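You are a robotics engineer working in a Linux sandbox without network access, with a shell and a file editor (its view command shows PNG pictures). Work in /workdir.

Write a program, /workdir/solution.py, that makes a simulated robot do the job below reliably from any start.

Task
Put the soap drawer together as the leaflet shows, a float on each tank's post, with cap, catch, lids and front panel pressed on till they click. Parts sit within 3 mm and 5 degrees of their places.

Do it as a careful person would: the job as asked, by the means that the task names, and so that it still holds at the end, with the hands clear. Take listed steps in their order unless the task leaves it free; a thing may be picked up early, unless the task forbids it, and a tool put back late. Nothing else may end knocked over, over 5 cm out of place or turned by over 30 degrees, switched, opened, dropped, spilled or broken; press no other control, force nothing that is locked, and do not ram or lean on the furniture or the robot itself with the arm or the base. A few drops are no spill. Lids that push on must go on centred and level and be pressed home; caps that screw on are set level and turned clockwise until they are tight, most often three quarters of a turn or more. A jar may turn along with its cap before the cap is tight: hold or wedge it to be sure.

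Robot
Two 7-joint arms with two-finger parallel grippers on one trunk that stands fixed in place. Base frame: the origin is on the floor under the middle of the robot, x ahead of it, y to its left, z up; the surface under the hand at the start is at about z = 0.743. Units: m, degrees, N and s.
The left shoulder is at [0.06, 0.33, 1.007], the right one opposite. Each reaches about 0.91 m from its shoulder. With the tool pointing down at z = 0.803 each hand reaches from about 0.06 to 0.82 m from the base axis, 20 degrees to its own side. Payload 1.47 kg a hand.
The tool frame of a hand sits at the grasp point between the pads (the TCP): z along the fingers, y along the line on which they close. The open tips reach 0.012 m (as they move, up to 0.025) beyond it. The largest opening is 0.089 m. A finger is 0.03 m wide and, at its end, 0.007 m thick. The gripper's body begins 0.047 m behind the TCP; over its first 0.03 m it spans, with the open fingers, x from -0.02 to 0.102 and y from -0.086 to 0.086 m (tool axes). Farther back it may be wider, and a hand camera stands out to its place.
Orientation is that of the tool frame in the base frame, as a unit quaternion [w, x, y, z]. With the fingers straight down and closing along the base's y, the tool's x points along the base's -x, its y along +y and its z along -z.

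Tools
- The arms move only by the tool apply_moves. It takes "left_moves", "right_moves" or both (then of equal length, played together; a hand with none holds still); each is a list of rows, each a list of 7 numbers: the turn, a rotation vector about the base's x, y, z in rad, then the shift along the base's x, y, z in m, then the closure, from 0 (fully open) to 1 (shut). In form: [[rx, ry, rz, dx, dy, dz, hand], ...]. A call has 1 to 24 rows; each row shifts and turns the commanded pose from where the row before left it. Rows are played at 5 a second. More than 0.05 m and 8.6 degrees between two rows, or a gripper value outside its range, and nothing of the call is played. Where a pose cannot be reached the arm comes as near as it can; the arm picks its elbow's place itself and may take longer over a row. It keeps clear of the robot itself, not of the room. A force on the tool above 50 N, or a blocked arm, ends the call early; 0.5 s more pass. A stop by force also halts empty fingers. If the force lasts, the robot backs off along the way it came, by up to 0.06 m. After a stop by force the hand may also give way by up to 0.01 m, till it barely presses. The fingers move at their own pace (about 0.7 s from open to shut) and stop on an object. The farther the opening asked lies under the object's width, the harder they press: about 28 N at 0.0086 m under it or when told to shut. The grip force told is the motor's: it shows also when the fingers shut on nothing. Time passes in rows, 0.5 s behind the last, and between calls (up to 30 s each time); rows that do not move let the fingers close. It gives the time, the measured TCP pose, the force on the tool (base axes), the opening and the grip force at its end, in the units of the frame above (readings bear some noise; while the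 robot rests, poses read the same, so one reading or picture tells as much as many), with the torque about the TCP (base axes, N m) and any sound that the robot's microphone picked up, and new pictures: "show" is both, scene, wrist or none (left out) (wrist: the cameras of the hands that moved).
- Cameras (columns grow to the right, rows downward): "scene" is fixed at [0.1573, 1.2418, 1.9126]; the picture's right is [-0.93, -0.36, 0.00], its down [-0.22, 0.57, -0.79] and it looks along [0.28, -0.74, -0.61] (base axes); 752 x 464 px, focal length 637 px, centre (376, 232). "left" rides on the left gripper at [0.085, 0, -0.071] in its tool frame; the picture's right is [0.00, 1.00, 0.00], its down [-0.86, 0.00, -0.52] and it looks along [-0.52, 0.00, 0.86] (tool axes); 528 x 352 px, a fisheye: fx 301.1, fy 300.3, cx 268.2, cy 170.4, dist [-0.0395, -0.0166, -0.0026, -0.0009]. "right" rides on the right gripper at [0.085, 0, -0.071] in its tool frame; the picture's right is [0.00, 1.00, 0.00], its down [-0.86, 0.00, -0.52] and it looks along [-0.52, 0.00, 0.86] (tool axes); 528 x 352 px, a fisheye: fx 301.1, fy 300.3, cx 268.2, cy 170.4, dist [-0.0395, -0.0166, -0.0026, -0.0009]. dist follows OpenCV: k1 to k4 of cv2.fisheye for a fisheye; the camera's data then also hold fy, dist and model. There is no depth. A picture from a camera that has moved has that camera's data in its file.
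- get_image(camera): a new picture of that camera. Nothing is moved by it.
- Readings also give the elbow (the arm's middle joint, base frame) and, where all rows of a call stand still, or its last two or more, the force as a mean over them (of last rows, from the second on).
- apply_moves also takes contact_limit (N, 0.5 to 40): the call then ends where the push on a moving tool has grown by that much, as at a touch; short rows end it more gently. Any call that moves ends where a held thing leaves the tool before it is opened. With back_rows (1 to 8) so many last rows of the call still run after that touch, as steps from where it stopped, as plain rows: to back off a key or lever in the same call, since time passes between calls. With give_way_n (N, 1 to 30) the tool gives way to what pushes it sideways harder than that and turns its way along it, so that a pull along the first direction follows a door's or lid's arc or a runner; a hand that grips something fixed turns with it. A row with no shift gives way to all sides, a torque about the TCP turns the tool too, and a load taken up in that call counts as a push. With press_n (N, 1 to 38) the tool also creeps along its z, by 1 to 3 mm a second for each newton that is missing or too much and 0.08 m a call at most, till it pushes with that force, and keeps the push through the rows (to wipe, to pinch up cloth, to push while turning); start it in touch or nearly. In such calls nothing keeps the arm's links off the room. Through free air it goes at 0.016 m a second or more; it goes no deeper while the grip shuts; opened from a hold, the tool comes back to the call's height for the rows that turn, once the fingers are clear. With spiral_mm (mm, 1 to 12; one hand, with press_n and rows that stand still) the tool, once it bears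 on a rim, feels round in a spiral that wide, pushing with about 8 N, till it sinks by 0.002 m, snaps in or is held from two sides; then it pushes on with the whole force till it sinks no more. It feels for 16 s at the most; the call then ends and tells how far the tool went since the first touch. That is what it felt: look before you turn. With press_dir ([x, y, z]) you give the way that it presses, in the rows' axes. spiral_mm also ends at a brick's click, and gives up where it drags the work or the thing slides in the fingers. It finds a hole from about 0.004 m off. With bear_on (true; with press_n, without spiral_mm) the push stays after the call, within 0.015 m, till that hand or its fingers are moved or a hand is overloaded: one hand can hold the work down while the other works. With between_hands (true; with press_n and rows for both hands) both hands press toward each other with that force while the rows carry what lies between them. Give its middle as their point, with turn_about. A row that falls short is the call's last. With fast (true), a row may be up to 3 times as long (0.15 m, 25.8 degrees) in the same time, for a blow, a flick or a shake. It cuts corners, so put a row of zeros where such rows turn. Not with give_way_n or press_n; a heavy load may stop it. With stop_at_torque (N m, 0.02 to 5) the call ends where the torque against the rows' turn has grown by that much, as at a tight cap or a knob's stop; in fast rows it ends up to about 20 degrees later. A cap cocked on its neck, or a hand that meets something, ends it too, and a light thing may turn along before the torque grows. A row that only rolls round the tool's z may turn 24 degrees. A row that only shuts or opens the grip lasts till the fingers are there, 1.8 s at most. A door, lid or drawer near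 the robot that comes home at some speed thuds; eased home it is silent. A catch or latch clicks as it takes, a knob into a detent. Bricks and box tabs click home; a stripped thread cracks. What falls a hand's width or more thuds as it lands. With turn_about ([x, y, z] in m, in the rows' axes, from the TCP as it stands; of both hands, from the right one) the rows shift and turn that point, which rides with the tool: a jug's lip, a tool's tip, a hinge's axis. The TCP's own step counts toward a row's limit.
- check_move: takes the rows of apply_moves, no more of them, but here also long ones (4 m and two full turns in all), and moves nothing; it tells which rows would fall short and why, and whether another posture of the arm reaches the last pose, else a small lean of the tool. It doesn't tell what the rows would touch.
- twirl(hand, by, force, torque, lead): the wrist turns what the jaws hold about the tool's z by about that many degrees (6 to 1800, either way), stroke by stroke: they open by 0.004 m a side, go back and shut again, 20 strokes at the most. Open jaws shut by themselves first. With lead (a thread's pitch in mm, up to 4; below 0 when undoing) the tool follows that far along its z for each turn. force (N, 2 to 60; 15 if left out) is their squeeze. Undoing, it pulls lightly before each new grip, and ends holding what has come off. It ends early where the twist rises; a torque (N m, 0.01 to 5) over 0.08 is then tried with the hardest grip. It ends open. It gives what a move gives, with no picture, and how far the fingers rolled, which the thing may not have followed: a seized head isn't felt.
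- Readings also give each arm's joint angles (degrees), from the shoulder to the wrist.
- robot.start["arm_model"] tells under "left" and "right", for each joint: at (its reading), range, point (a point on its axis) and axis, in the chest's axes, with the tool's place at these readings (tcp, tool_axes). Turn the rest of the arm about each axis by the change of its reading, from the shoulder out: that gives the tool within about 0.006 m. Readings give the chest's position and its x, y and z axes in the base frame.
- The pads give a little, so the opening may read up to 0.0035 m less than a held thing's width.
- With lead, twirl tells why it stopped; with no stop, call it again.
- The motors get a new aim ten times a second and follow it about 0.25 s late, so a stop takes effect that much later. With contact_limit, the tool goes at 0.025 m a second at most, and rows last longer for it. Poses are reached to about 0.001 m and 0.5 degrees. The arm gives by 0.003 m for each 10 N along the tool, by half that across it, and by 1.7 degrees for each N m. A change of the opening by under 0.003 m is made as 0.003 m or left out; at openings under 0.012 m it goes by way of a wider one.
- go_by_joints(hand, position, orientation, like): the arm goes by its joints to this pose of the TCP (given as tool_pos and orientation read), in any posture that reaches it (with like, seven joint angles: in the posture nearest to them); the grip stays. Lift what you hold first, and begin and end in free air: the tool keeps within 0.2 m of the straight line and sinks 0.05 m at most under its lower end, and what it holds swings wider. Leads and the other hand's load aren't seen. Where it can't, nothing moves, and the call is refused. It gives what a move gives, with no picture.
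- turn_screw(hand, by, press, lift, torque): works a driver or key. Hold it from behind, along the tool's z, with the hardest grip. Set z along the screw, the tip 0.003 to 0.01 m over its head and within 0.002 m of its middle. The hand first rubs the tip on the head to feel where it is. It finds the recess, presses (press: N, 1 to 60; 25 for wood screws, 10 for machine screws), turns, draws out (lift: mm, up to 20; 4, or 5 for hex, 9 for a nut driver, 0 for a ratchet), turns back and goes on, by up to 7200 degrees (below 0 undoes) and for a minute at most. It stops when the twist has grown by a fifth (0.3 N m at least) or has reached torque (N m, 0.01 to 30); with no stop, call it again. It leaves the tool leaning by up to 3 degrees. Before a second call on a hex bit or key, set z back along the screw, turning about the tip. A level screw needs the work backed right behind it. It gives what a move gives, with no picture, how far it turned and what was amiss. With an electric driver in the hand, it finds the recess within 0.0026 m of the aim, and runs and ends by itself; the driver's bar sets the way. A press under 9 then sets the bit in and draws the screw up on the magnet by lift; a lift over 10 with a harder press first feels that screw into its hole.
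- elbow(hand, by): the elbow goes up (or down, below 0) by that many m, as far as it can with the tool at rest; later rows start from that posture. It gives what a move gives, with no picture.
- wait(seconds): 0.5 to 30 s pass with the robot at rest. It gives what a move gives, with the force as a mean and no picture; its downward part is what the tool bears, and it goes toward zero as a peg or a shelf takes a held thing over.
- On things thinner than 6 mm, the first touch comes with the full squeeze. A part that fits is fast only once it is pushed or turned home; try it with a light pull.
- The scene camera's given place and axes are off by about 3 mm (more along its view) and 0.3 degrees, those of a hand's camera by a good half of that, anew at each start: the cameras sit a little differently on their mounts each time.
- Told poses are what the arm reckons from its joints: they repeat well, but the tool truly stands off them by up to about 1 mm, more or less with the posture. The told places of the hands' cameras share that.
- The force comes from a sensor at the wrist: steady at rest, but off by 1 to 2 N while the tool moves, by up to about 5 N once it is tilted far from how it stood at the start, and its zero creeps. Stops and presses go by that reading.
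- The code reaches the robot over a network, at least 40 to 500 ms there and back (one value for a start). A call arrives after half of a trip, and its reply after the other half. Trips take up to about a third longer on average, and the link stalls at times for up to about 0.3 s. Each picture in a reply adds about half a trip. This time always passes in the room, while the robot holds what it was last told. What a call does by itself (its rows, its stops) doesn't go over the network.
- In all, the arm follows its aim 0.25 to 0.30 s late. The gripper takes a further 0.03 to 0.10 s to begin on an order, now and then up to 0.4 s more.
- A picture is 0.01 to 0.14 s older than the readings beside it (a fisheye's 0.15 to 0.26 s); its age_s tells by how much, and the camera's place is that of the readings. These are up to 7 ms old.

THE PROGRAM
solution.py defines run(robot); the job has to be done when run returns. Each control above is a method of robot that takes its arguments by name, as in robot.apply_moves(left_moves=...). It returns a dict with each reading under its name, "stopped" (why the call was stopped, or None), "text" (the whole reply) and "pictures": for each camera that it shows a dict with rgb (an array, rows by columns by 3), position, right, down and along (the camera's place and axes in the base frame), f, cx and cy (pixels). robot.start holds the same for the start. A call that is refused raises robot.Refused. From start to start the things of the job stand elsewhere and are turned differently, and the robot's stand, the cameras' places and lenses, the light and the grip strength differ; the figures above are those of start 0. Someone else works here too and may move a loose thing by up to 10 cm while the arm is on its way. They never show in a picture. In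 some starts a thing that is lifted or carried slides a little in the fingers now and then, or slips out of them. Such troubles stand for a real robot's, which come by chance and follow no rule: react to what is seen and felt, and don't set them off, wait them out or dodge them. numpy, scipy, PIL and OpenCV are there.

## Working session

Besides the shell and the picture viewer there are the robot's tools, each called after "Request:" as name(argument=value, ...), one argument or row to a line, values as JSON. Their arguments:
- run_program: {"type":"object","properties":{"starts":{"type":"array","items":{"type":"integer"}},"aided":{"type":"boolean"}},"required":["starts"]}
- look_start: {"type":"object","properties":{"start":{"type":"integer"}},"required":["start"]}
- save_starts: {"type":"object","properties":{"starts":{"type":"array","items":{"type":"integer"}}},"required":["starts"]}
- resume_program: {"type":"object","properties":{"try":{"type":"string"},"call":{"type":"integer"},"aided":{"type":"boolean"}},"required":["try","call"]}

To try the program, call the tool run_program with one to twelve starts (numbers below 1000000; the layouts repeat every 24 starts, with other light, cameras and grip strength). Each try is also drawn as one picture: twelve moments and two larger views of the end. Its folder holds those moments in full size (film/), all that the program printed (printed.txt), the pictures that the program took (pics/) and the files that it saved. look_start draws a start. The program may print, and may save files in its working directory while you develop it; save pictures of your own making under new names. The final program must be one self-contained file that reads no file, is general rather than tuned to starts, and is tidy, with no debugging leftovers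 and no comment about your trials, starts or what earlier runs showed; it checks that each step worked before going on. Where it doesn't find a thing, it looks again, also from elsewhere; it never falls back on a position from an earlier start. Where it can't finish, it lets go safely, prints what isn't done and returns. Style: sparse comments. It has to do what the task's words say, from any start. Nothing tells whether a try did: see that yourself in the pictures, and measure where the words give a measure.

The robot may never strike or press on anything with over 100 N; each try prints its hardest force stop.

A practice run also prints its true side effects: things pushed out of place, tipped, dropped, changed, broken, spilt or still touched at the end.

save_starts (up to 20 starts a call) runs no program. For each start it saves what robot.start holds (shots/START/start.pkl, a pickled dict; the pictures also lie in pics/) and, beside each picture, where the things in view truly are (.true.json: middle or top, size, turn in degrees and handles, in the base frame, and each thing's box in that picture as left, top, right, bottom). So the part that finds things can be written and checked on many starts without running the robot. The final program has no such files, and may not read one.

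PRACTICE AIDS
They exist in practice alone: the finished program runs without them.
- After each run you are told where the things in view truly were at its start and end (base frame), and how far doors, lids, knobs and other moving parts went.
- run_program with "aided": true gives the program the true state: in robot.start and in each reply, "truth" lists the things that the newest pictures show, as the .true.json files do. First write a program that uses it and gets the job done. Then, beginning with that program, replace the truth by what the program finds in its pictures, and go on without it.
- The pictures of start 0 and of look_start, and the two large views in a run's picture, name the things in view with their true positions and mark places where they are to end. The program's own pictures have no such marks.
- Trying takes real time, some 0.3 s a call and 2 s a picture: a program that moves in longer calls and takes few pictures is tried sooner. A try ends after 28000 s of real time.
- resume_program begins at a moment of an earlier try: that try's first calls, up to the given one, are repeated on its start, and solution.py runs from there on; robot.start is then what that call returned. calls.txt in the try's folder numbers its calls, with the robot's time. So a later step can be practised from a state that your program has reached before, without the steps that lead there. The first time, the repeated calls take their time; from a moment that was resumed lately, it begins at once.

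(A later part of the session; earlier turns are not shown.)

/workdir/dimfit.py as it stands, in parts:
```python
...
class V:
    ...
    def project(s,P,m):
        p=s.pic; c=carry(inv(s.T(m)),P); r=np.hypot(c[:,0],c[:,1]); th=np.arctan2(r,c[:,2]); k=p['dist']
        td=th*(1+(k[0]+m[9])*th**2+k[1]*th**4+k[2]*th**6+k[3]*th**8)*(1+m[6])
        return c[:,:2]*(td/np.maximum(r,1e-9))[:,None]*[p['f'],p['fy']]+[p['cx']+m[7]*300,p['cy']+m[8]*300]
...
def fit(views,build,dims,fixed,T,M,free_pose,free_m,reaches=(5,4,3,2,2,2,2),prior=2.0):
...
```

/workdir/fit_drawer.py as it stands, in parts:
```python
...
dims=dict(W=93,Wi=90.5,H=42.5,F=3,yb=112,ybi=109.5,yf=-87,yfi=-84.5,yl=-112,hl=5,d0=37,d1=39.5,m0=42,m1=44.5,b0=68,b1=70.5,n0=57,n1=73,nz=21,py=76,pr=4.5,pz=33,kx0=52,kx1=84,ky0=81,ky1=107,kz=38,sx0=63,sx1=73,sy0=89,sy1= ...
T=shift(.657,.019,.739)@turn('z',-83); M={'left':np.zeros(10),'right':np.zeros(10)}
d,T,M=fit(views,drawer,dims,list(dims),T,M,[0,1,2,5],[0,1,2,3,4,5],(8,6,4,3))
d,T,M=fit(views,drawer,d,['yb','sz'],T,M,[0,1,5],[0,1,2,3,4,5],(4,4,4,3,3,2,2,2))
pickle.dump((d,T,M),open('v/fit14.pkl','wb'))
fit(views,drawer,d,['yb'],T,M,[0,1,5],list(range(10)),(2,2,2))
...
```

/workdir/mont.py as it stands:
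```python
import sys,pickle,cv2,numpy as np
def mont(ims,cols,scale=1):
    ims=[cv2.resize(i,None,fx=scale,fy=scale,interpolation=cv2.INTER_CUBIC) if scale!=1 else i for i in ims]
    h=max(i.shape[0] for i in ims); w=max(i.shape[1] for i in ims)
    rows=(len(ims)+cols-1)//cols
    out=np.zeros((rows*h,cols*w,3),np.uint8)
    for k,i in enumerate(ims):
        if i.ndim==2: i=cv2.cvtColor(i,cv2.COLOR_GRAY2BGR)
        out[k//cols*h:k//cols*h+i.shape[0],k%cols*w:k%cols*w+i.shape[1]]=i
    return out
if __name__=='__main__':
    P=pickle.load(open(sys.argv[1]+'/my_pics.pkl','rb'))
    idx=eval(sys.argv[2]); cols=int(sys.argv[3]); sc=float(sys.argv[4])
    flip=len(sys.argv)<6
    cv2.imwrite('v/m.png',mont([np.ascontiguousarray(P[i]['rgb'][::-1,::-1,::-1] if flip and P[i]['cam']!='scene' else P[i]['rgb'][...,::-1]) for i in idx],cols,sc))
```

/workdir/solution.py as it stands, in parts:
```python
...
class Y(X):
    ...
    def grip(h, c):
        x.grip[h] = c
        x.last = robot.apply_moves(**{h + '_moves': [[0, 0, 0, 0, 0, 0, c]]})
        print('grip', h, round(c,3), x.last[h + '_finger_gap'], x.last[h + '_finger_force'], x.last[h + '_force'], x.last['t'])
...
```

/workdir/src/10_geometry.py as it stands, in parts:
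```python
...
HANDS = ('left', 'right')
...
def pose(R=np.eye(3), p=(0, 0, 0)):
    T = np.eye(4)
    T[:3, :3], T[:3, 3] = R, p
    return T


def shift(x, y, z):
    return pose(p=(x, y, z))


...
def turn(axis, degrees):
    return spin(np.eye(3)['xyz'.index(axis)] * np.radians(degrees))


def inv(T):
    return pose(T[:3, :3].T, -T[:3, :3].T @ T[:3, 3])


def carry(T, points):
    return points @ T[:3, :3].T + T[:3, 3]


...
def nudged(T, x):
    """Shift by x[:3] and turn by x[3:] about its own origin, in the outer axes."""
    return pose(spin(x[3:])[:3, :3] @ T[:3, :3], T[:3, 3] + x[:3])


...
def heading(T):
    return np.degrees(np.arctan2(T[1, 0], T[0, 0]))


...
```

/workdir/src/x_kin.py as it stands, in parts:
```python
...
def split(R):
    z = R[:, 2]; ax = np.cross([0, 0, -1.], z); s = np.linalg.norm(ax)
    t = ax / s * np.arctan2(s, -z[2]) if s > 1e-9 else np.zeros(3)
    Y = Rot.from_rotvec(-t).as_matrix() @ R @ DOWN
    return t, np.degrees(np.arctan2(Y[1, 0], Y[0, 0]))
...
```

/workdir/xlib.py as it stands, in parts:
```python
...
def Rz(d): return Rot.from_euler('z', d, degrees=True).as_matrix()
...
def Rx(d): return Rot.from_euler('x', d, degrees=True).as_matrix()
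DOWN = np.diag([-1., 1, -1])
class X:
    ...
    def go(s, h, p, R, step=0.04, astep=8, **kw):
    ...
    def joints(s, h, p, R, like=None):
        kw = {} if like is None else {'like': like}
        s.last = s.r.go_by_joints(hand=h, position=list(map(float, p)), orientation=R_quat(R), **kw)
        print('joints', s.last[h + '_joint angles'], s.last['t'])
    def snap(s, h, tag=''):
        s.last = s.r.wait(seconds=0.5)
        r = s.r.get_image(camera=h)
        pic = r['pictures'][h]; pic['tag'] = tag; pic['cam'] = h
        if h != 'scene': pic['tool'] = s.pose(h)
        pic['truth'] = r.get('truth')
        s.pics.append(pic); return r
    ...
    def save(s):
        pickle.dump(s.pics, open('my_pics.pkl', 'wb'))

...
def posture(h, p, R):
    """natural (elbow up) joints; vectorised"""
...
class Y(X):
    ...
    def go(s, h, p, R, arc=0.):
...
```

View /workdir/v/m.png

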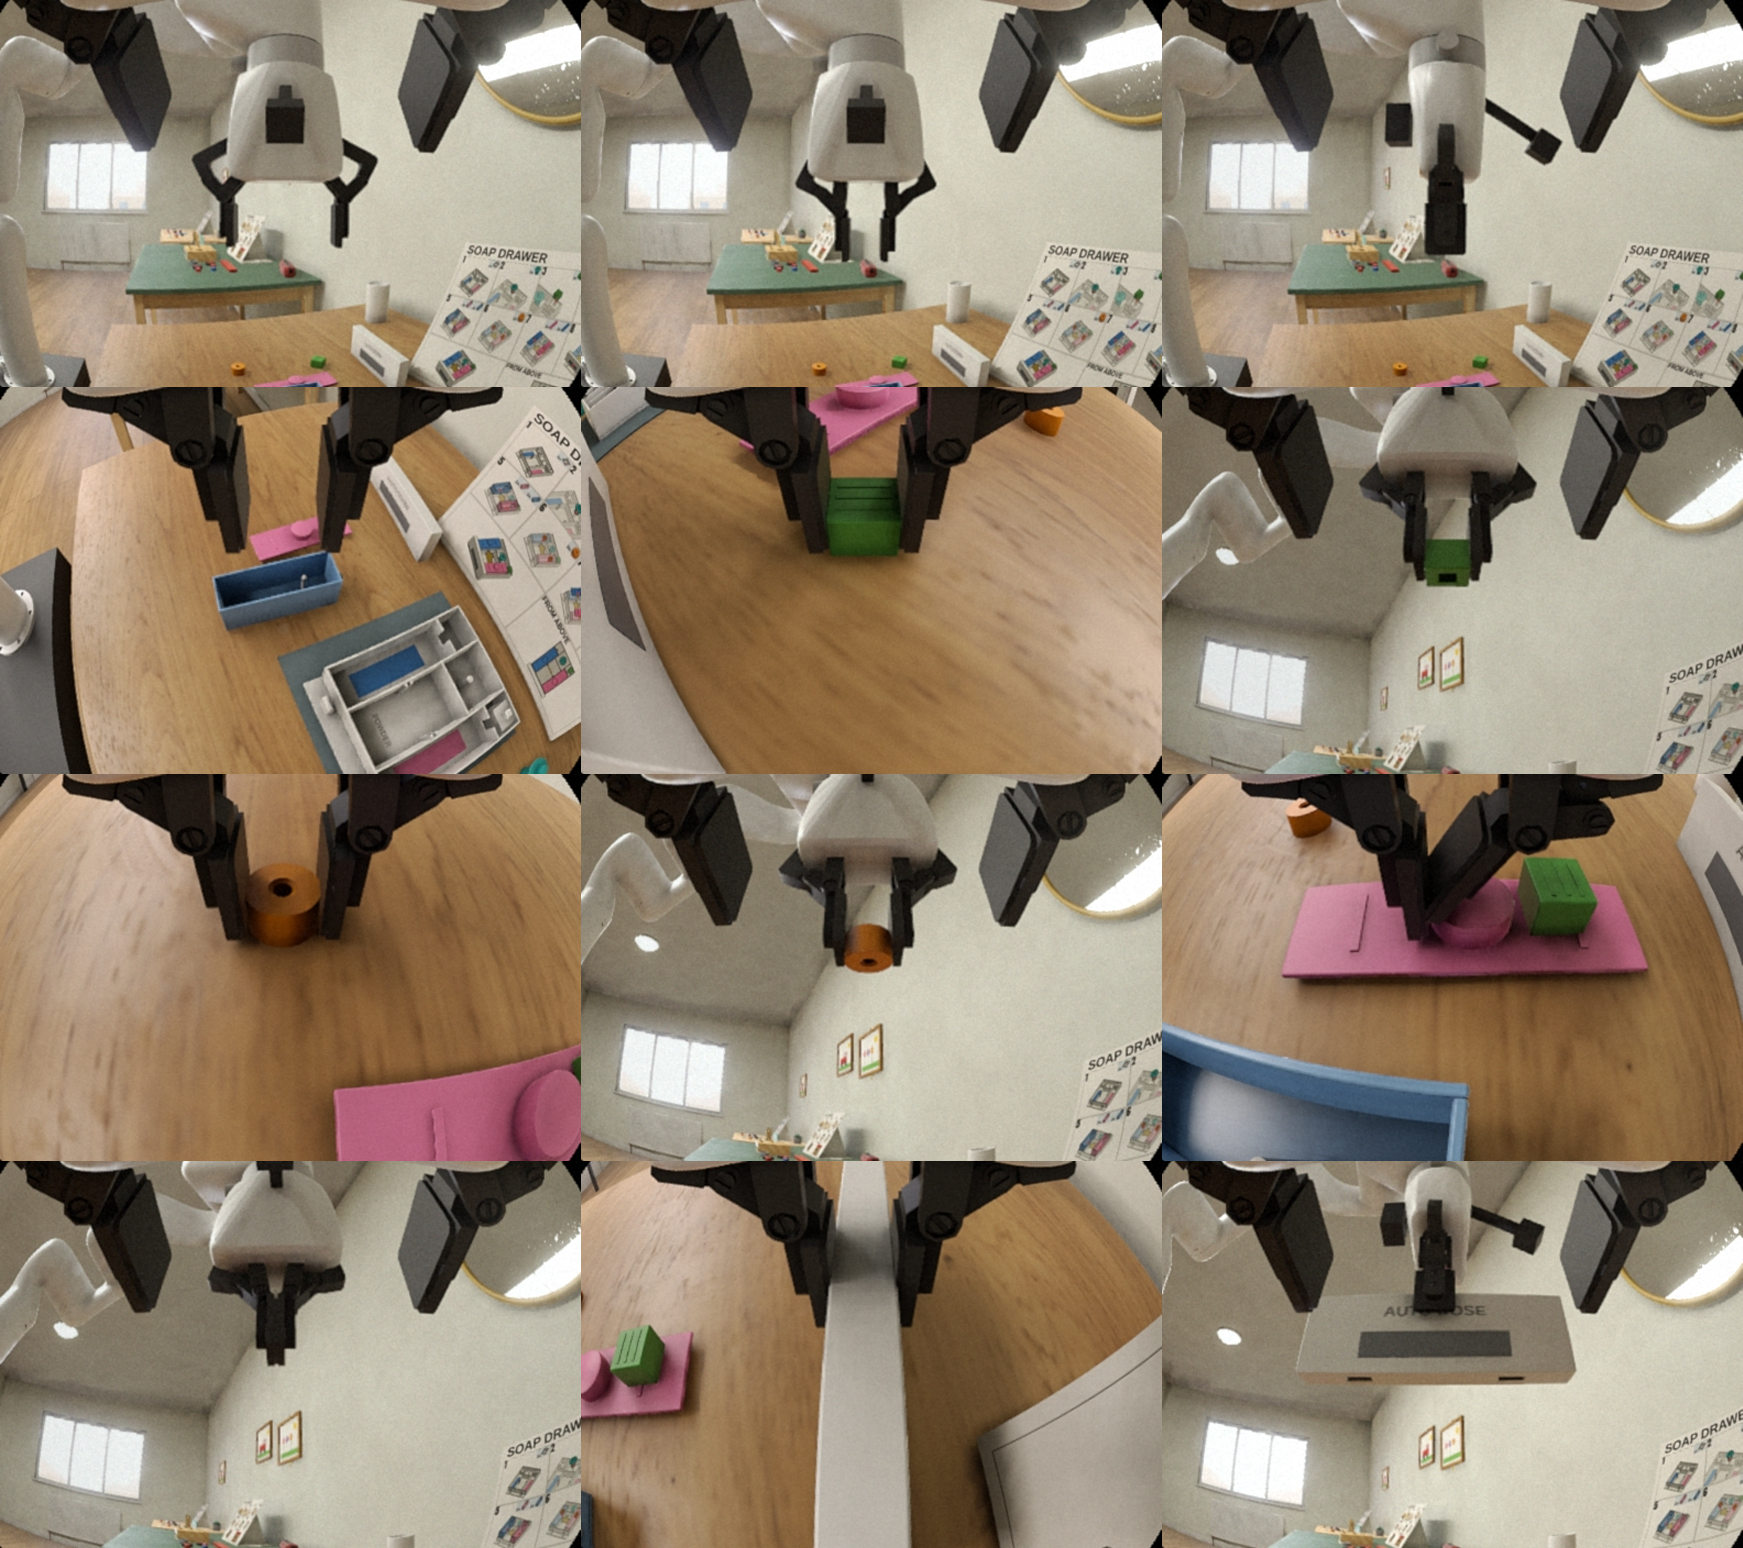

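```bash
cd /workdir; cat > fit17.py <<'EOF'
src=open('fit_drawer.py').read().split("T=shift(.657")[0]
exec(src)
d,_,_=pickle.load(open('v/fit14.pkl','rb'))
P=pickle.load(open('runs/005_start17/my_pics.pkl','rb'))
views=[V(p) for p in P if p['tag']=='drawer']
T=shift(.617,.014,.7325)@turn('z',-88); M={'left':np.zeros(10),'right':np.zeros(10)}
import io,contextlib
with contextlib.redirect_stdout(io.StringIO()): d,T,M=fit(views,drawer,d,list(d),T,M,[0,1,5],[0,1,2,3,4,5],(8,8,6,6,4,3,2,2))
print(T[:3,3],heading(T),{c:(m[:3]*1000).round(2).tolist()+np.degrees(m[3:6]).round(2).tolist() for c,m in M.items()})
for i in (0,1,2,3,4,5):
    X=inv(pose(P[i]['tool'][1],P[i]['tool'][0]))@V(P[i]).told; print(P[i]['cam'],(X[:3,3]*1000).round(1),X[:3,2].round(4),X[:3,0].round(4), ((X@nudged(np.eye(4),M[P[i]['cam']][:6]))[:3,3]*1000).round(1))
def rect(i,F,plane,val,ar,br,s=4,grid=10):
    v=V(P[i]); a=np.arange(ar[0],ar[1],1/s); b=np.arange(br[0],br[1],1/s); A,B=np.meshgrid(a,b); C=A*0+val
    L={'z':(A,B,C),'y':(A,C,B),'x':(C,A,B)}[plane]
    uv=v.project(carry(F,np.stack(L,-1).reshape(-1,3)/1000),M[v.cam]).astype(np.float32).reshape(*A.shape,2)
    im=cv2.remap((255*(v.rgb[...,::-1]/255)**.6).astype(np.uint8),uv[...,0],uv[...,1],cv2.INTER_CUBIC); ov=im.copy()
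    for g in range(-300,300,grid):
        cv2.line(ov,(int((g-ar[0])*s),0),(int((g-ar[0])*s),9999),(0,255,255),1); cv2.line(ov,(0,int((g-br[0])*s)),(9999,int((g-br[0])*s)),(0,255,255),1)
    im=cv2.addWeighted(im,.8,ov,.2,0)
    for g in range(-300,300,grid*2):
        cv2.putText(im,str(g),(int((g-ar[0])*s)+1,12),0,.4,(0,0,255),1); cv2.putText(im,str(g),(0,int((g-br[0])*s)-1),0,.4,(0,0,255),1)
    return im
def tool(i):
    s=P[i]['state']; q=s['left_orientation']; return pose(Rotation.from_quat(q[1:]+q[:1]).as_matrix(),s['left_tool_pos'])
a=np.hstack([rect(7,tool(7),'x',0,(-10,100),(-180,40)),rect(11,tool(11),'x',0,(-10,90),(-180,40)),rect(17,tool(17),'x',0,(-10,70),(-180,40)),rect(20,tool(20),'y',0,(-70,120),(-180,40))])
b=np.hstack([rect(31,tool(31),'z',72,(-120,120),(-40,40)),rect(31,tool(31),'y',10.5,(-120,120),(0,80))])
cv2.imwrite('v/m.png',np.vstack([a,b]))
EOF
python3 fit17.py
```

```text
[0.61697547 0.01382433 0.7325    ] -89.04179903680037 {'left': [0.04, -2.35, -2.43, -0.06, -0.09, 0.83], 'right': [0.63, 1.57, 2.51, -0.19, -0.31, 0.48]}
left [ 83.7  -0.2 -70.8] [-0.5169  0.0011  0.856 ] [-0.0019  1.     -0.0024] [ 86.9  -0.2 -71.6]
left [ 83.8  -0.1 -71. ] [-5.179e-01 -4.000e-04  8.555e-01] [-7.e-04  1.e+00 -0.e+00] [ 87.   -0.1 -71.8]
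left [ 83.4  -0.4 -71.2] [-5.17e-01  1.00e-04  8.56e-01] [-8.e-04  1.e+00 -6.e-04] [ 86.7  -0.4 -72.1]
right [ 85.4   0.1 -70.6] [-5.173e-01  3.000e-04  8.558e-01] [-4.e-04  1.e+00 -6.e-04] [ 82.8   0.7 -69.3]
right [ 85.7   0.3 -70.4] [-5.165e-01 -7.000e-04  8.563e-01] [4.0e-04 1.0e+00 1.1e-03] [ 83.    0.9 -69.1]
right [ 85.5   0.3 -70.6] [-0.5173 -0.0014  0.8558] [-7.0e-04  1.0e+00  1.2e-03] [ 82.8   0.9 -69.3]
```

View /workdir/v/m.png

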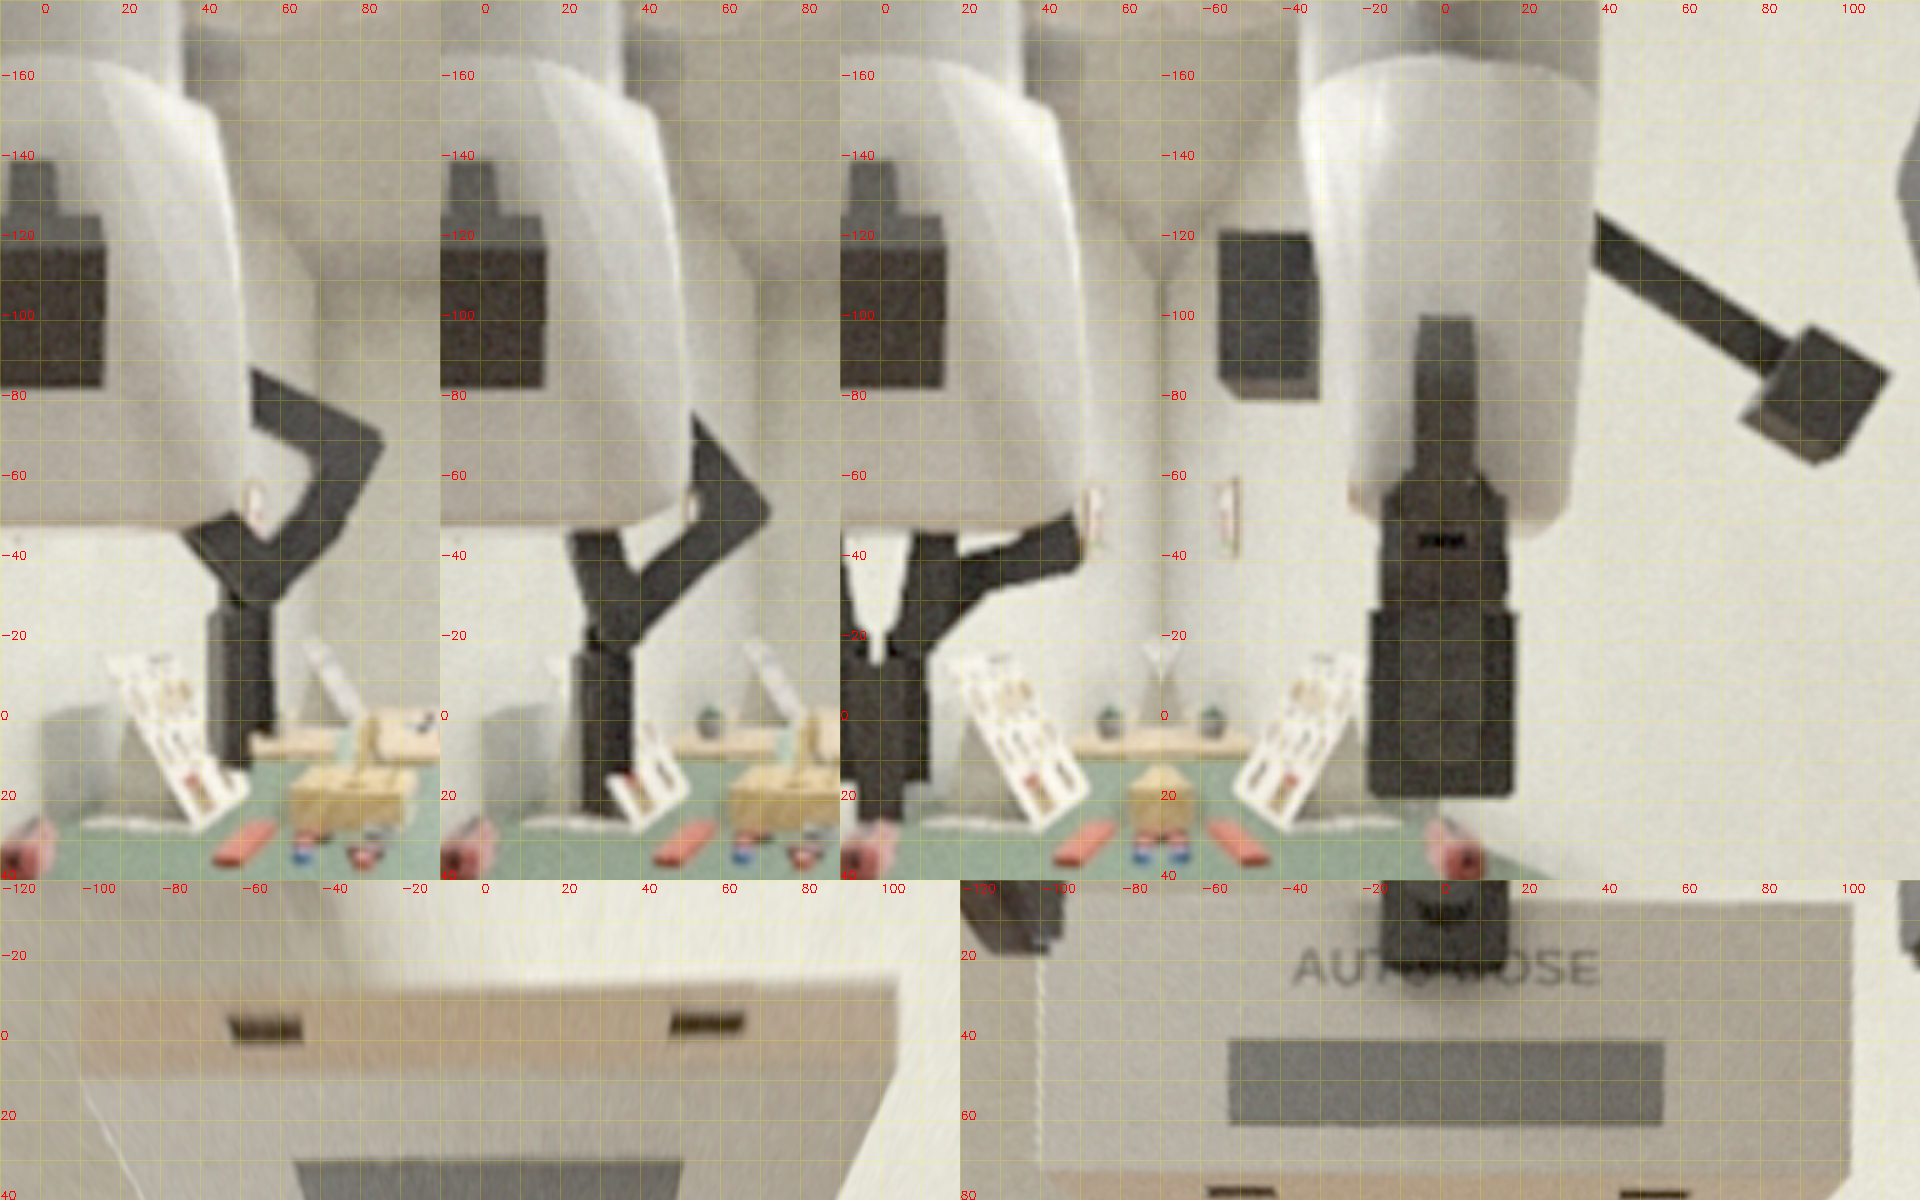

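```bash
cd /workdir; python3 - <<'EOF'
exec(open('dimfit.py').read())
for s in range(0,24,3):
    d=pickle.load(open(f'shots/{s}/start.pkl','rb')); out=[]
    for h in HANDS:
        q=d[h+'_orientation']; T=pose(Rotation.from_quat(q[1:]+q[:1]).as_matrix(),d[h+'_tool_pos']); p=d['pictures'][h]; p['cam']=h
        X=inv(T)@V(p).told; out+=[(X[:3,3]*1000).round(1),X[:3,2].round(4)]
    print(s,*out)
EOF
cat xlib.py - > solution.py <<'EOF'

def run(robot):
    x = Y(robot)
    def nat(h, p, R):
        q = posture(h, p, R)[0]; print('want', h, q.round(1))
        try:
            x.joints(h, p, R, [float(a) for a in q]); print(x.last['text'][:150].replace('\n', '|'), x.last['stopped'], ((x.pose(h)[0] - p) * 1000).round(1))
        except robot.Refused as e: print('REFUSED', e)
    def rows(h, r, **kw):
        x.last = robot.apply_moves(**{h + '_moves': [[0, 0, 0, *map(float, d), x.grip[h]] for d in r]}, **kw)
        print('rows', x.last['t'], x.last[h + '_tool_pos'], x.last[h + '_orientation'], x.last[h + '_force'], x.last['stopped'])
    nat('left', [0.53, 0.62, 0.95], Rz(-90) @ DOWN)
    nat('right', [0.53, -0.62, 0.95], Rz(90) @ DOWN)
    for p, yaw in (([0.6, 0.3, 0.9], -90), ([0.6, 0.3, 0.9], 180), ([0.6, 0.0, 0.9], 90), ([0.45, 0.3, 0.9], 30), ([0.6, 0.3, 0.9], 0), ([0.6, 0.36, 0.9], 0), ([0.65, 0.0, 0.9], -60)):
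        x.go('left', p, Rz(yaw) @ DOWN)
    for k in range(3): rows('left', [(0, 0, 0)])
    rows('left', [(0.0005, 0, 0)]); rows('left', [(0, 0.0005, 0)]); rows('left', [(0, 0, 0.0005)]); rows('left', [(0, 0, 0)] * 2, show='wrist'); print(x.last['pictures'].keys())
    nat('left', [0.65, 0.0, 0.9], Rz(-60) @ DOWN)
    x.grip['left'] = 1.
    x.go('left', [0.42, 0.15, 0.79], Rz(30) @ DOWN, 0.05)
    rows('left', [(0, 0, -0.004)] * 15, contact_limit=4); print(x.last['text'][:300])
    rows('left', [(0, 0, 0)] * 2)
    rows('left', [(0, 0, 0.006)])
    rows('left', [(0, 0, -0.001)] * 15, contact_limit=3)
    rows('left', [(0, 0, 0)] * 2)
    rows('left', [(0, 0, 0)] * 8, press_n=10); print(x.last['text'][:300], x.last['text'][-300:])
    rows('left', [(0, 0, 0)] * 2)
    rows('left', [(0, 0, 0.03)] * 3)
    print(robot.check_move(left_moves=[[0, 0, 0, 0.1, 0, 0, 1], [0, 0, 0, 0.4, 0, 0, 1]]))
    x.grip['left'] = 0.2; x.grip['right'] = 0.6
    x.go('left', [0.46, 0.06, 0.92], Rx(-45) @ DOWN)
    x.go('right', [0.50, -0.12, 0.98], Rx(45) @ Rz(180) @ DOWN)
    for y in (-0.08, -0.04, -0.02, 0.0):
        x.go('right', [0.50, y, 0.92], Rx(45) @ Rz(180) @ DOWN)
    x.snap('scene'); x.snap('left'); x.snap('right')
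    x.save()
EOF
```

```text
0 [ 83.6   0.  -71. ] [-0.5183  0.0009  0.8552] [ 85.5  -0.2 -70.8] [-5.187e-01  8.000e-04  8.549e-01]
3 [ 83.8  -0.7 -70.6] [-5.182e-01 -2.000e-04  8.553e-01] [ 85.8   0.  -70.7] [-5.177e-01  5.000e-04  8.555e-01]
6 [ 83.5  -0.1 -70.5] [-5.169e-01 -2.000e-04  8.561e-01] [ 85.5   0.  -70.7] [-5.172e-01  7.000e-04  8.559e-01]
9 [ 83.8  -0.3 -70.5] [-0.5174 -0.0012  0.8557] [ 85.6   0.2 -70.9] [-5.169e-01 -8.000e-04  8.560e-01]
12 [ 83.8  -0.7 -70.7] [-0.5192  0.0009  0.8547] [ 85.6  -0.2 -70.7] [-5.187e-01 -3.000e-04  8.550e-01]
15 [ 83.4  -0.4 -70.8] [-0.5179  0.0013  0.8554] [ 85.5  -0.  -70.8] [-5.181e-01  1.000e-04  8.553e-01]
18 [ 83.7  -0.  -70.6] [-0.5163  0.0017  0.8564] [ 85.4  -0.  -70.8] [-5.156e-01  2.000e-04  8.568e-01]
21 [ 83.8  -0.4 -70.6] [-5.17e-01  7.00e-04  8.56e-01] [ 85.5   0.1 -71. ] [-5.171e-01  5.000e-04  8.559e-01]
```

Request:
run_program(
  starts=[17],
  aided=true,
)

```text
start 17: the program ran to its end; ended at 85 s after 42 calls; force stops 0; side effects: none; picture: runs/006_start17/film.png
truly, at the start (base frame, m): soap drawer middle [0.617, 0.014, 0.757], turned -88.0 degrees; blue detergent tank middle [0.52, 0.222, 0.759], turned -95.0 degrees; tank float middle [0.495, 0.407, 0.739], turned -141.0 degrees; pink softener tank middle [0.495, -0.148, 0.759], turned -85.0 degrees; tank float middle [0.531, -0.326, 0.739], turned 154.0 degrees; powder flap middle [0.748, -0.359, 0.764], turned -102.0 degrees; blue tank lid middle [0.516, -0.248, 0.741], turned -96.0 degrees; pink tank lid middle [0.585, 0.316, 0.741], turned -89.0 degrees; siphon cap middle [0.741, -0.17, 0.756], turned 105.0 degrees; release catch middle [0.662, 0.385, 0.74], turned 131.0 degrees; drawer front panel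 middle [0.759, 0.312, 0.765], turned -97.0 degrees; slotted rest middle [0.747, -0.358, 0.738], turned -102.0 degrees
truly, at the end (base frame, m): soap drawer middle [0.617, 0.014, 0.757], turned -88.0 degrees; blue detergent tank middle [0.52, 0.222, 0.759], turned -95.0 degrees; tank float middle [0.495, 0.407, 0.739], turned -141.0 degrees; pink softener tank middle [0.495, -0.148, 0.759], turned -85.0 degrees; tank float middle [0.531, -0.326, 0.739], turned 154.0 degrees; powder flap middle [0.748, -0.359, 0.764], turned -102.0 degrees; blue tank lid middle [0.516, -0.248, 0.741], turned -96.0 degrees; pink tank lid middle [0.585, 0.316, 0.741], turned -89.0 degrees; siphon cap middle [0.741, -0.17, 0.756], turned 105.0 degrees; release catch middle [0.662, 0.385, 0.74], turned 131.0 degrees; drawer front panel middle [0.759, 0.312, 0.765], turned -97.0 degrees; leaflet middle [0.903, 0.054, 0.863], turned -89.0 degrees
': 0, 'foot_top_z': [0.733, 0.781]}, {'name': 'blue detergent tank', 'centre': [0.52, 0.222, 0.759], 'size': [0.049, 0.163, 0.058], 'yaw': -95.0, 'tilt': 0, 'foot_top_z': [0.73, 0.788]}, {'name': 'tank float', 'centre': [0.495, 0.407, 0.739], 'size': [0.028, 0.028, 0.018], 'yaw': -141.0, 'tilt': 0, 'foot_top_z': [0.73, 0.748]}, {'name': 'pink softener tank', 'centre': [0.495, -0.148, 0.759], 'size': [0.049, 0.163, 0.058], 'yaw': -85.0, 'tilt': 0, 'foot_top_z': [0.73, 0.788]}, {'name': 'tank float', 'centre': [0.531, -0.326, 0.739], 'size': [0.028, 0.028, 0.018], 'yaw': 154.0, 'tilt': 0, 'foot_top_z': [0.73, 0.748]}, {'name': 'powder flap', 'centre': [0.748, -0.359, 0.764], 'size': [0.073, 0.006, 0.06], 'yaw': -102.0, 'tilt': 3, 'foot_top_z': [0.734, 0.795]}, {'name': 'blue tank lid', 'centre': [0.516, -0.248, 0.741], 'size': [0.049, 0.151, 0.022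], 'yaw': -96.0, 'tilt': 0, 'foot_top_z': [0.73, 0.752]}, {'name': 'pink tank lid', 'centre': [0.585, 0.316, 0.741], 'size': [0.049, 0.151, 0.022], 'yaw': -89.0, 'tilt': 0, 'foot_top_z': [0.73, 0.752]}, {'name': 'siphon cap', 'centre': [0.741, -0.17, 0.756], 'size': [0.042, 0.042, 0.052], 'yaw': 105.0, 'tilt': 0, 'foot_top_z': [0.73, 0.782]}, {'name': 'release catch', 'centre': [0.662, 0.385, 0.74], 'size': [0.026, 0.024, 0.02], 'yaw': 131.0, 'tilt': 0, 'foot_top_z': [0.73, 0.75]}, {'name': 'drawer front panel', 'centre': [0.759, 0.312, 0.765], 'size': [0.206, 0.021, 0.07], 'yaw': -97.0, 'tilt': 0, 'foot_top_z': [0.73, 0.8]}, {'name': 'slotted rest', 'centre': [0.747, -0.358, 0.738], 'size': [0.1, 0.05, 0.016], 'yaw': -102.0, 'tilt': 0, 'foot_top_z': [0.73, 0.746]}], 'pictures': {}}
go left [0.46 0.06 0.92] err [1.4 0.8 0.8] 0.35 [-14.4, -0.1, 34.0, 133.9, 62.3, 48.5, 155.2] [ 20.  -0.  -0. 134.  63.  48. 155.] t 73.4
go right [ 0.5  -0.12  0.98] err [-0.5  0.   0.7] 0.24 [-10.1, -1.7, 18.4, 125.6, 53.4, 61.4, -21.0] [  8.  -1.  -0. 125.  53.  61. -21.] t 77.4
go right [ 0.5  -0.08  0.92] err [-0.3  0.   0.2] 0.12 [-6.2, 5.9, 21.7, 127.4, 57.9, 50.7, -25.0] [ 15.   6.   0. 127.  60.  52. -26.] t 78.5
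go right [ 0.5  -0.04  0.92] err [ 0.5 -0.1 -0.4] 0.12 [-2.9, 8.2, 24.1, 125.3, 58.7, 46.3, -21.7] [ 20.   7.   0. 125.  62.  49. -23.] t 79.5
go right [ 0.5  -0.02  0.92] err [-0.5 -0.1 -0.3] 0.12 [-1.2, 9.4, 25.2, 124.3, 59.0, 44.2, -20.1] [ 23.   9.   0. 124.  63.  47. -22.] t 80.3
go right [0.5  0.   0.92] err [0.  0.2 0. ] 0.12 [0.6, 11.0, 26.2, 122.7, 58.8, 42.0, -18.2] [ 25.  10.   0. 122.  63.  46. -21.] t 81.2
```

```bash
cd /workdir; head -32 runs/006_start17/printed.txt | cut -c1-250
```

```text
want left [-31.7  16.5   0.   98.8  -0.   64.7  58.3]
joints [-29.8, 16.5, -2.1, 98.8, 0.8, 64.8, 57.9] 4.7
t: 4.7|left_tool_pos: [0.5298, 0.6198, 0.9499]|left_orientation: [0.001, 0.706, 0.708, -0.001]|left_force: [0.0, -0.1, -0.3]|left_wrist_torque: [0.03, None [-0.2 -0.2 -0.1]
want right [-31.7  16.5   0.   98.8   0.   64.7  58.3]
joints [-29.5, 16.6, -2.4, 98.7, 0.7, 64.9, 57.8] 9.4
t: 9.4|left_tool_pos: [0.5298, 0.6195, 0.95]|left_orientation: [0.001, 0.707, 0.707, -0.001]|left_force: [0.0, -0.3, -0.3]|left_wrist_torque: [0.07, 0 None [ 0.1  0.1 -0.1]
go left [0.6 0.3 0.9] err [ 0.7  1.1 -0.9] 0.14 [-4.9, 17.5, 8.8, 106.2, -3.2, 56.6, 95.4] [  3.  17.   0. 106.  -0.  56.  93.] t 11.8
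go left [0.6 0.3 0.9] err [-1.2 -0.8  0.5] 0.26 [-16.6, 18.0, 22.0, 106.8, -8.1, 56.5, 8.8] [  3.  17.   0. 106.  -0.  56.   3.] t 14.9
go left [0.6 0.  0.9] err [0.2 0.8 0.4] 0.54 [5.4, 41.5, 38.4, 77.2, -26.3, 70.4, -44.6] [ 31.  35.   0.  79.  -0.  66. -59.] t 17.9
go left [0.45 0.3  0.9 ] err [-0.8 -1.1  1.1] 0.66 [-41.9, -13.9, 44.9, 138.8, 13.2, 52.3, -156.0] [   4.  -10.   -0.  139.    0.   51. -146.] t 20.3
go left [0.6 0.3 0.9] err [ 0.9  0.4 -0.4] 0.43 [-37.6, 23.9, 46.5, 105.6, -20.4, 59.0, -163.1] [   3.   17.    0.  106.   -0.   56. -177.] t 21.9
go left [0.6  0.36 0.9 ] err [1.  0.  0.1] 0.28 [1.7, 17.4, -5.5, 106.2, 2.2, 56.5, 175.2] [ -3.  17.   0. 106.  -0.  56. 177.] t 32.4
go left [0.65 0.   0.9 ] err [-1.  -0.1 -0.8] 0.41 [24.5, 47.2, 8.6, 59.5, -6.8, 74.0, 152.5] [ 29.  47.   0.  60.  -0.  74. 149.] t 35.1
rows 35.9 [0.6494, 0.0003, 0.8993] [-0.001, 0.499, 0.867, 0.0] [0.4, 0.2, -0.2] None
rows 36.8 [0.6494, 0.0003, 0.8993] [-0.001, 0.499, 0.867, 0.0] [0.1, 0.1, -0.2] None
rows 37.6 [0.6494, 0.0003, 0.8992] [-0.001, 0.499, 0.867, 0.0] [0.3, -0.1, -0.1] None
rows 38.4 [0.6502, 0.0006, 0.8994] [-0.001, 0.499, 0.867, 0.0] [0.6, 0.2, -0.1] None
rows 39.2 [0.6502, 0.0005, 0.8995] [-0.001, 0.499, 0.867, 0.0] [0.4, 0.0, -0.2] None
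rows 40.1 [0.6502, 0.0005, 0.9004] [-0.001, 0.499, 0.867, 0.0] [0.5, 0.2, 0.1] None
rows 41.1 [0.6502, 0.0005, 0.9004] [-0.001, 0.499, 0.867, 0.0] [0.3, 0.0, -0.1] None
dict_keys(['left'])
want left [ 29.2  46.8   0.   59.6  -0.   73.6 149.2]
joints [29.8, 46.9, -1.1, 59.5, 0.8, 73.7, 149.0] 42.2
t: 42.2|left_tool_pos: [0.6501, 0.0001, 0.8999]|left_orientation: [0.0, 0.499, 0.867, 0.0]|left_force: [0.0, 0.4, -0.2]|left_wrist_torque: [-0.03, 0.0 None [ 0.1  0.1 -0.1]
go left [0.42 0.15 0.79] err [-1.3 -0.6 -0.2] 0.47 [-7.8, 7.7, 33.6, 143.0, -8.3, 30.7, -117.7] [  27.    7.    0.  143.   -0.   31. -123.] t 50.2
rows 53.0 [0.4187, 0.1496, 0.7547] [0.0, -0.256, 0.967, -0.001] [0.3, 0.3, 0.4] stopped in row 11 (left hand): the force on the tool changed by as much as was asked; the commanded pose now lies on the row's line, as far along as the tool got
t: 53.0
left_tool_pos: [0.4187, 0.1496, 0.7547]
left_orientation: [0.0, -0.256, 0.967, -0.001]
left_force: [0.3, 0.3, 0.4]
left_wrist_torque: [-0.02, 0.07, 0.01]
left_finger_gap: 0.0
```

```bash
cd /workdir; sed -n '33,62p' runs/006_start17/printed.txt | cut -c1-620 | grep -v "^right_\|^chest\|^left_\(or\|wr\|fi\|jo\|el\)"; python3 mont.py runs/006_start17 "[0,1,2]" 3 0.9
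```

```text
rows 54.0 [0.4186, 0.1497, 0.7547] [0.0, -0.256, 0.967, -0.001] [0.3, 0.3, -0.1] None
rows 54.8 [0.4183, 0.15, 0.7608] [0.0, -0.257, 0.966, -0.001] [0.0, 0.1, -0.2] None
rows 57.0 [0.419, 0.1493, 0.7548] [0.0, -0.256, 0.967, -0.001] [0.2, 0.2, -0.1] stopped in row 8 (left hand): the force on the tool changed by as much as was asked; the commanded pose now lies on the row's line, as far along as the tool got
rows 58.0 [0.419, 0.1494, 0.7548] [0.0, -0.256, 0.967, -0.001] [0.2, 0.2, 0.0] None
rows 60.3 [0.419, 0.1494, 0.7547] [0.0, -0.256, 0.967, 0.0] [-4.0, 2.4, 10.9] None
t: 60.3
left_tool_pos: [0.419, 0.1494, 0.7547]
left_force: [-4.0, 2.4, 10.9]
left_mean force: [-3.82, 2.27, 10.42]
left joints allow a turn about the tool's z of: [100.0, -340.0]
rows 61.3 [0.419, 0.1493, 0.7547] [0.0, -0.256, 0.967, 0.0] [-4.0, 2.4, 11.0] None
rows 62.7 [0.4184, 0.1493, 0.8415] [0.0, -0.256, 0.967, -0.001] [-0.1, 0.2, -0.7] None
{'stopped': None, 'text': 'left hand would fall short: row 2 (row 2: the arm is stretched; short by 0.162 m and 0.0 degrees; no clear posture reaches the last pose from here)', 'left hand would fall short': 'row 2 (row 2: the arm is stretched; short by 0.162 m and 0.0 degrees; no clear posture reaches the last pose from here)', 'truth': [{'name': 'soap drawer', 'centre': [0.617, 0.014, 0.757], 'size': [0.186, 0.224, 0.048], 'yaw': -88.0, 'tilt': 0, 'foot_top_z': [0.733, 0.781]}, {'name': 'blue detergent tank', 'centre': [0.52, 0.222, 0.759], 'size': [0.049, 0.163, 0.058], 'yaw': -95.0, 'tilt': 0, 'foot_top_z': [0
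go left [0.46 0.06 0.92] err [1.4 0.8 0.8] 0.35 [-14.4, -0.1, 34.0, 133.9, 62.3, 48.5, 155.2] [ 20.  -0.  -0. 134.  63.  48. 155.] t 73.4
go right [ 0.5  -0.12  0.98] err [-0.5  0.   0.7] 0.24 [-10.1, -1.7, 18.4, 125.6, 53.4, 61.4, -21.0] [  8.  -1.  -0. 125.  53.  61. -21.] t 77.4
go right [ 0.5  -0.08  0.92] err [-0.3  0.   0.2] 0.12 [-6.2, 5.9, 21.7, 127.4, 57.9, 50.7, -25.0] [ 15.   6.   0. 127.  60.  52. -26.] t 78.5
go right [ 0.5  -0.04  0.92] err [ 0.5 -0.1 -0.4] 0.12 [-2.9, 8.2, 24.1, 125.3, 58.7, 46.3, -21.7] [ 20.   7.   0. 125.  62.  49. -23.] t 79.5
go right [ 0.5  -0.02  0.92] err [-0.5 -0.1 -0.3] 0.12 [-1.2, 9.4, 25.2, 124.3, 59.0, 44.2, -20.1] [ 23.   9.   0. 124.  63.  47. -22.] t 80.3
```

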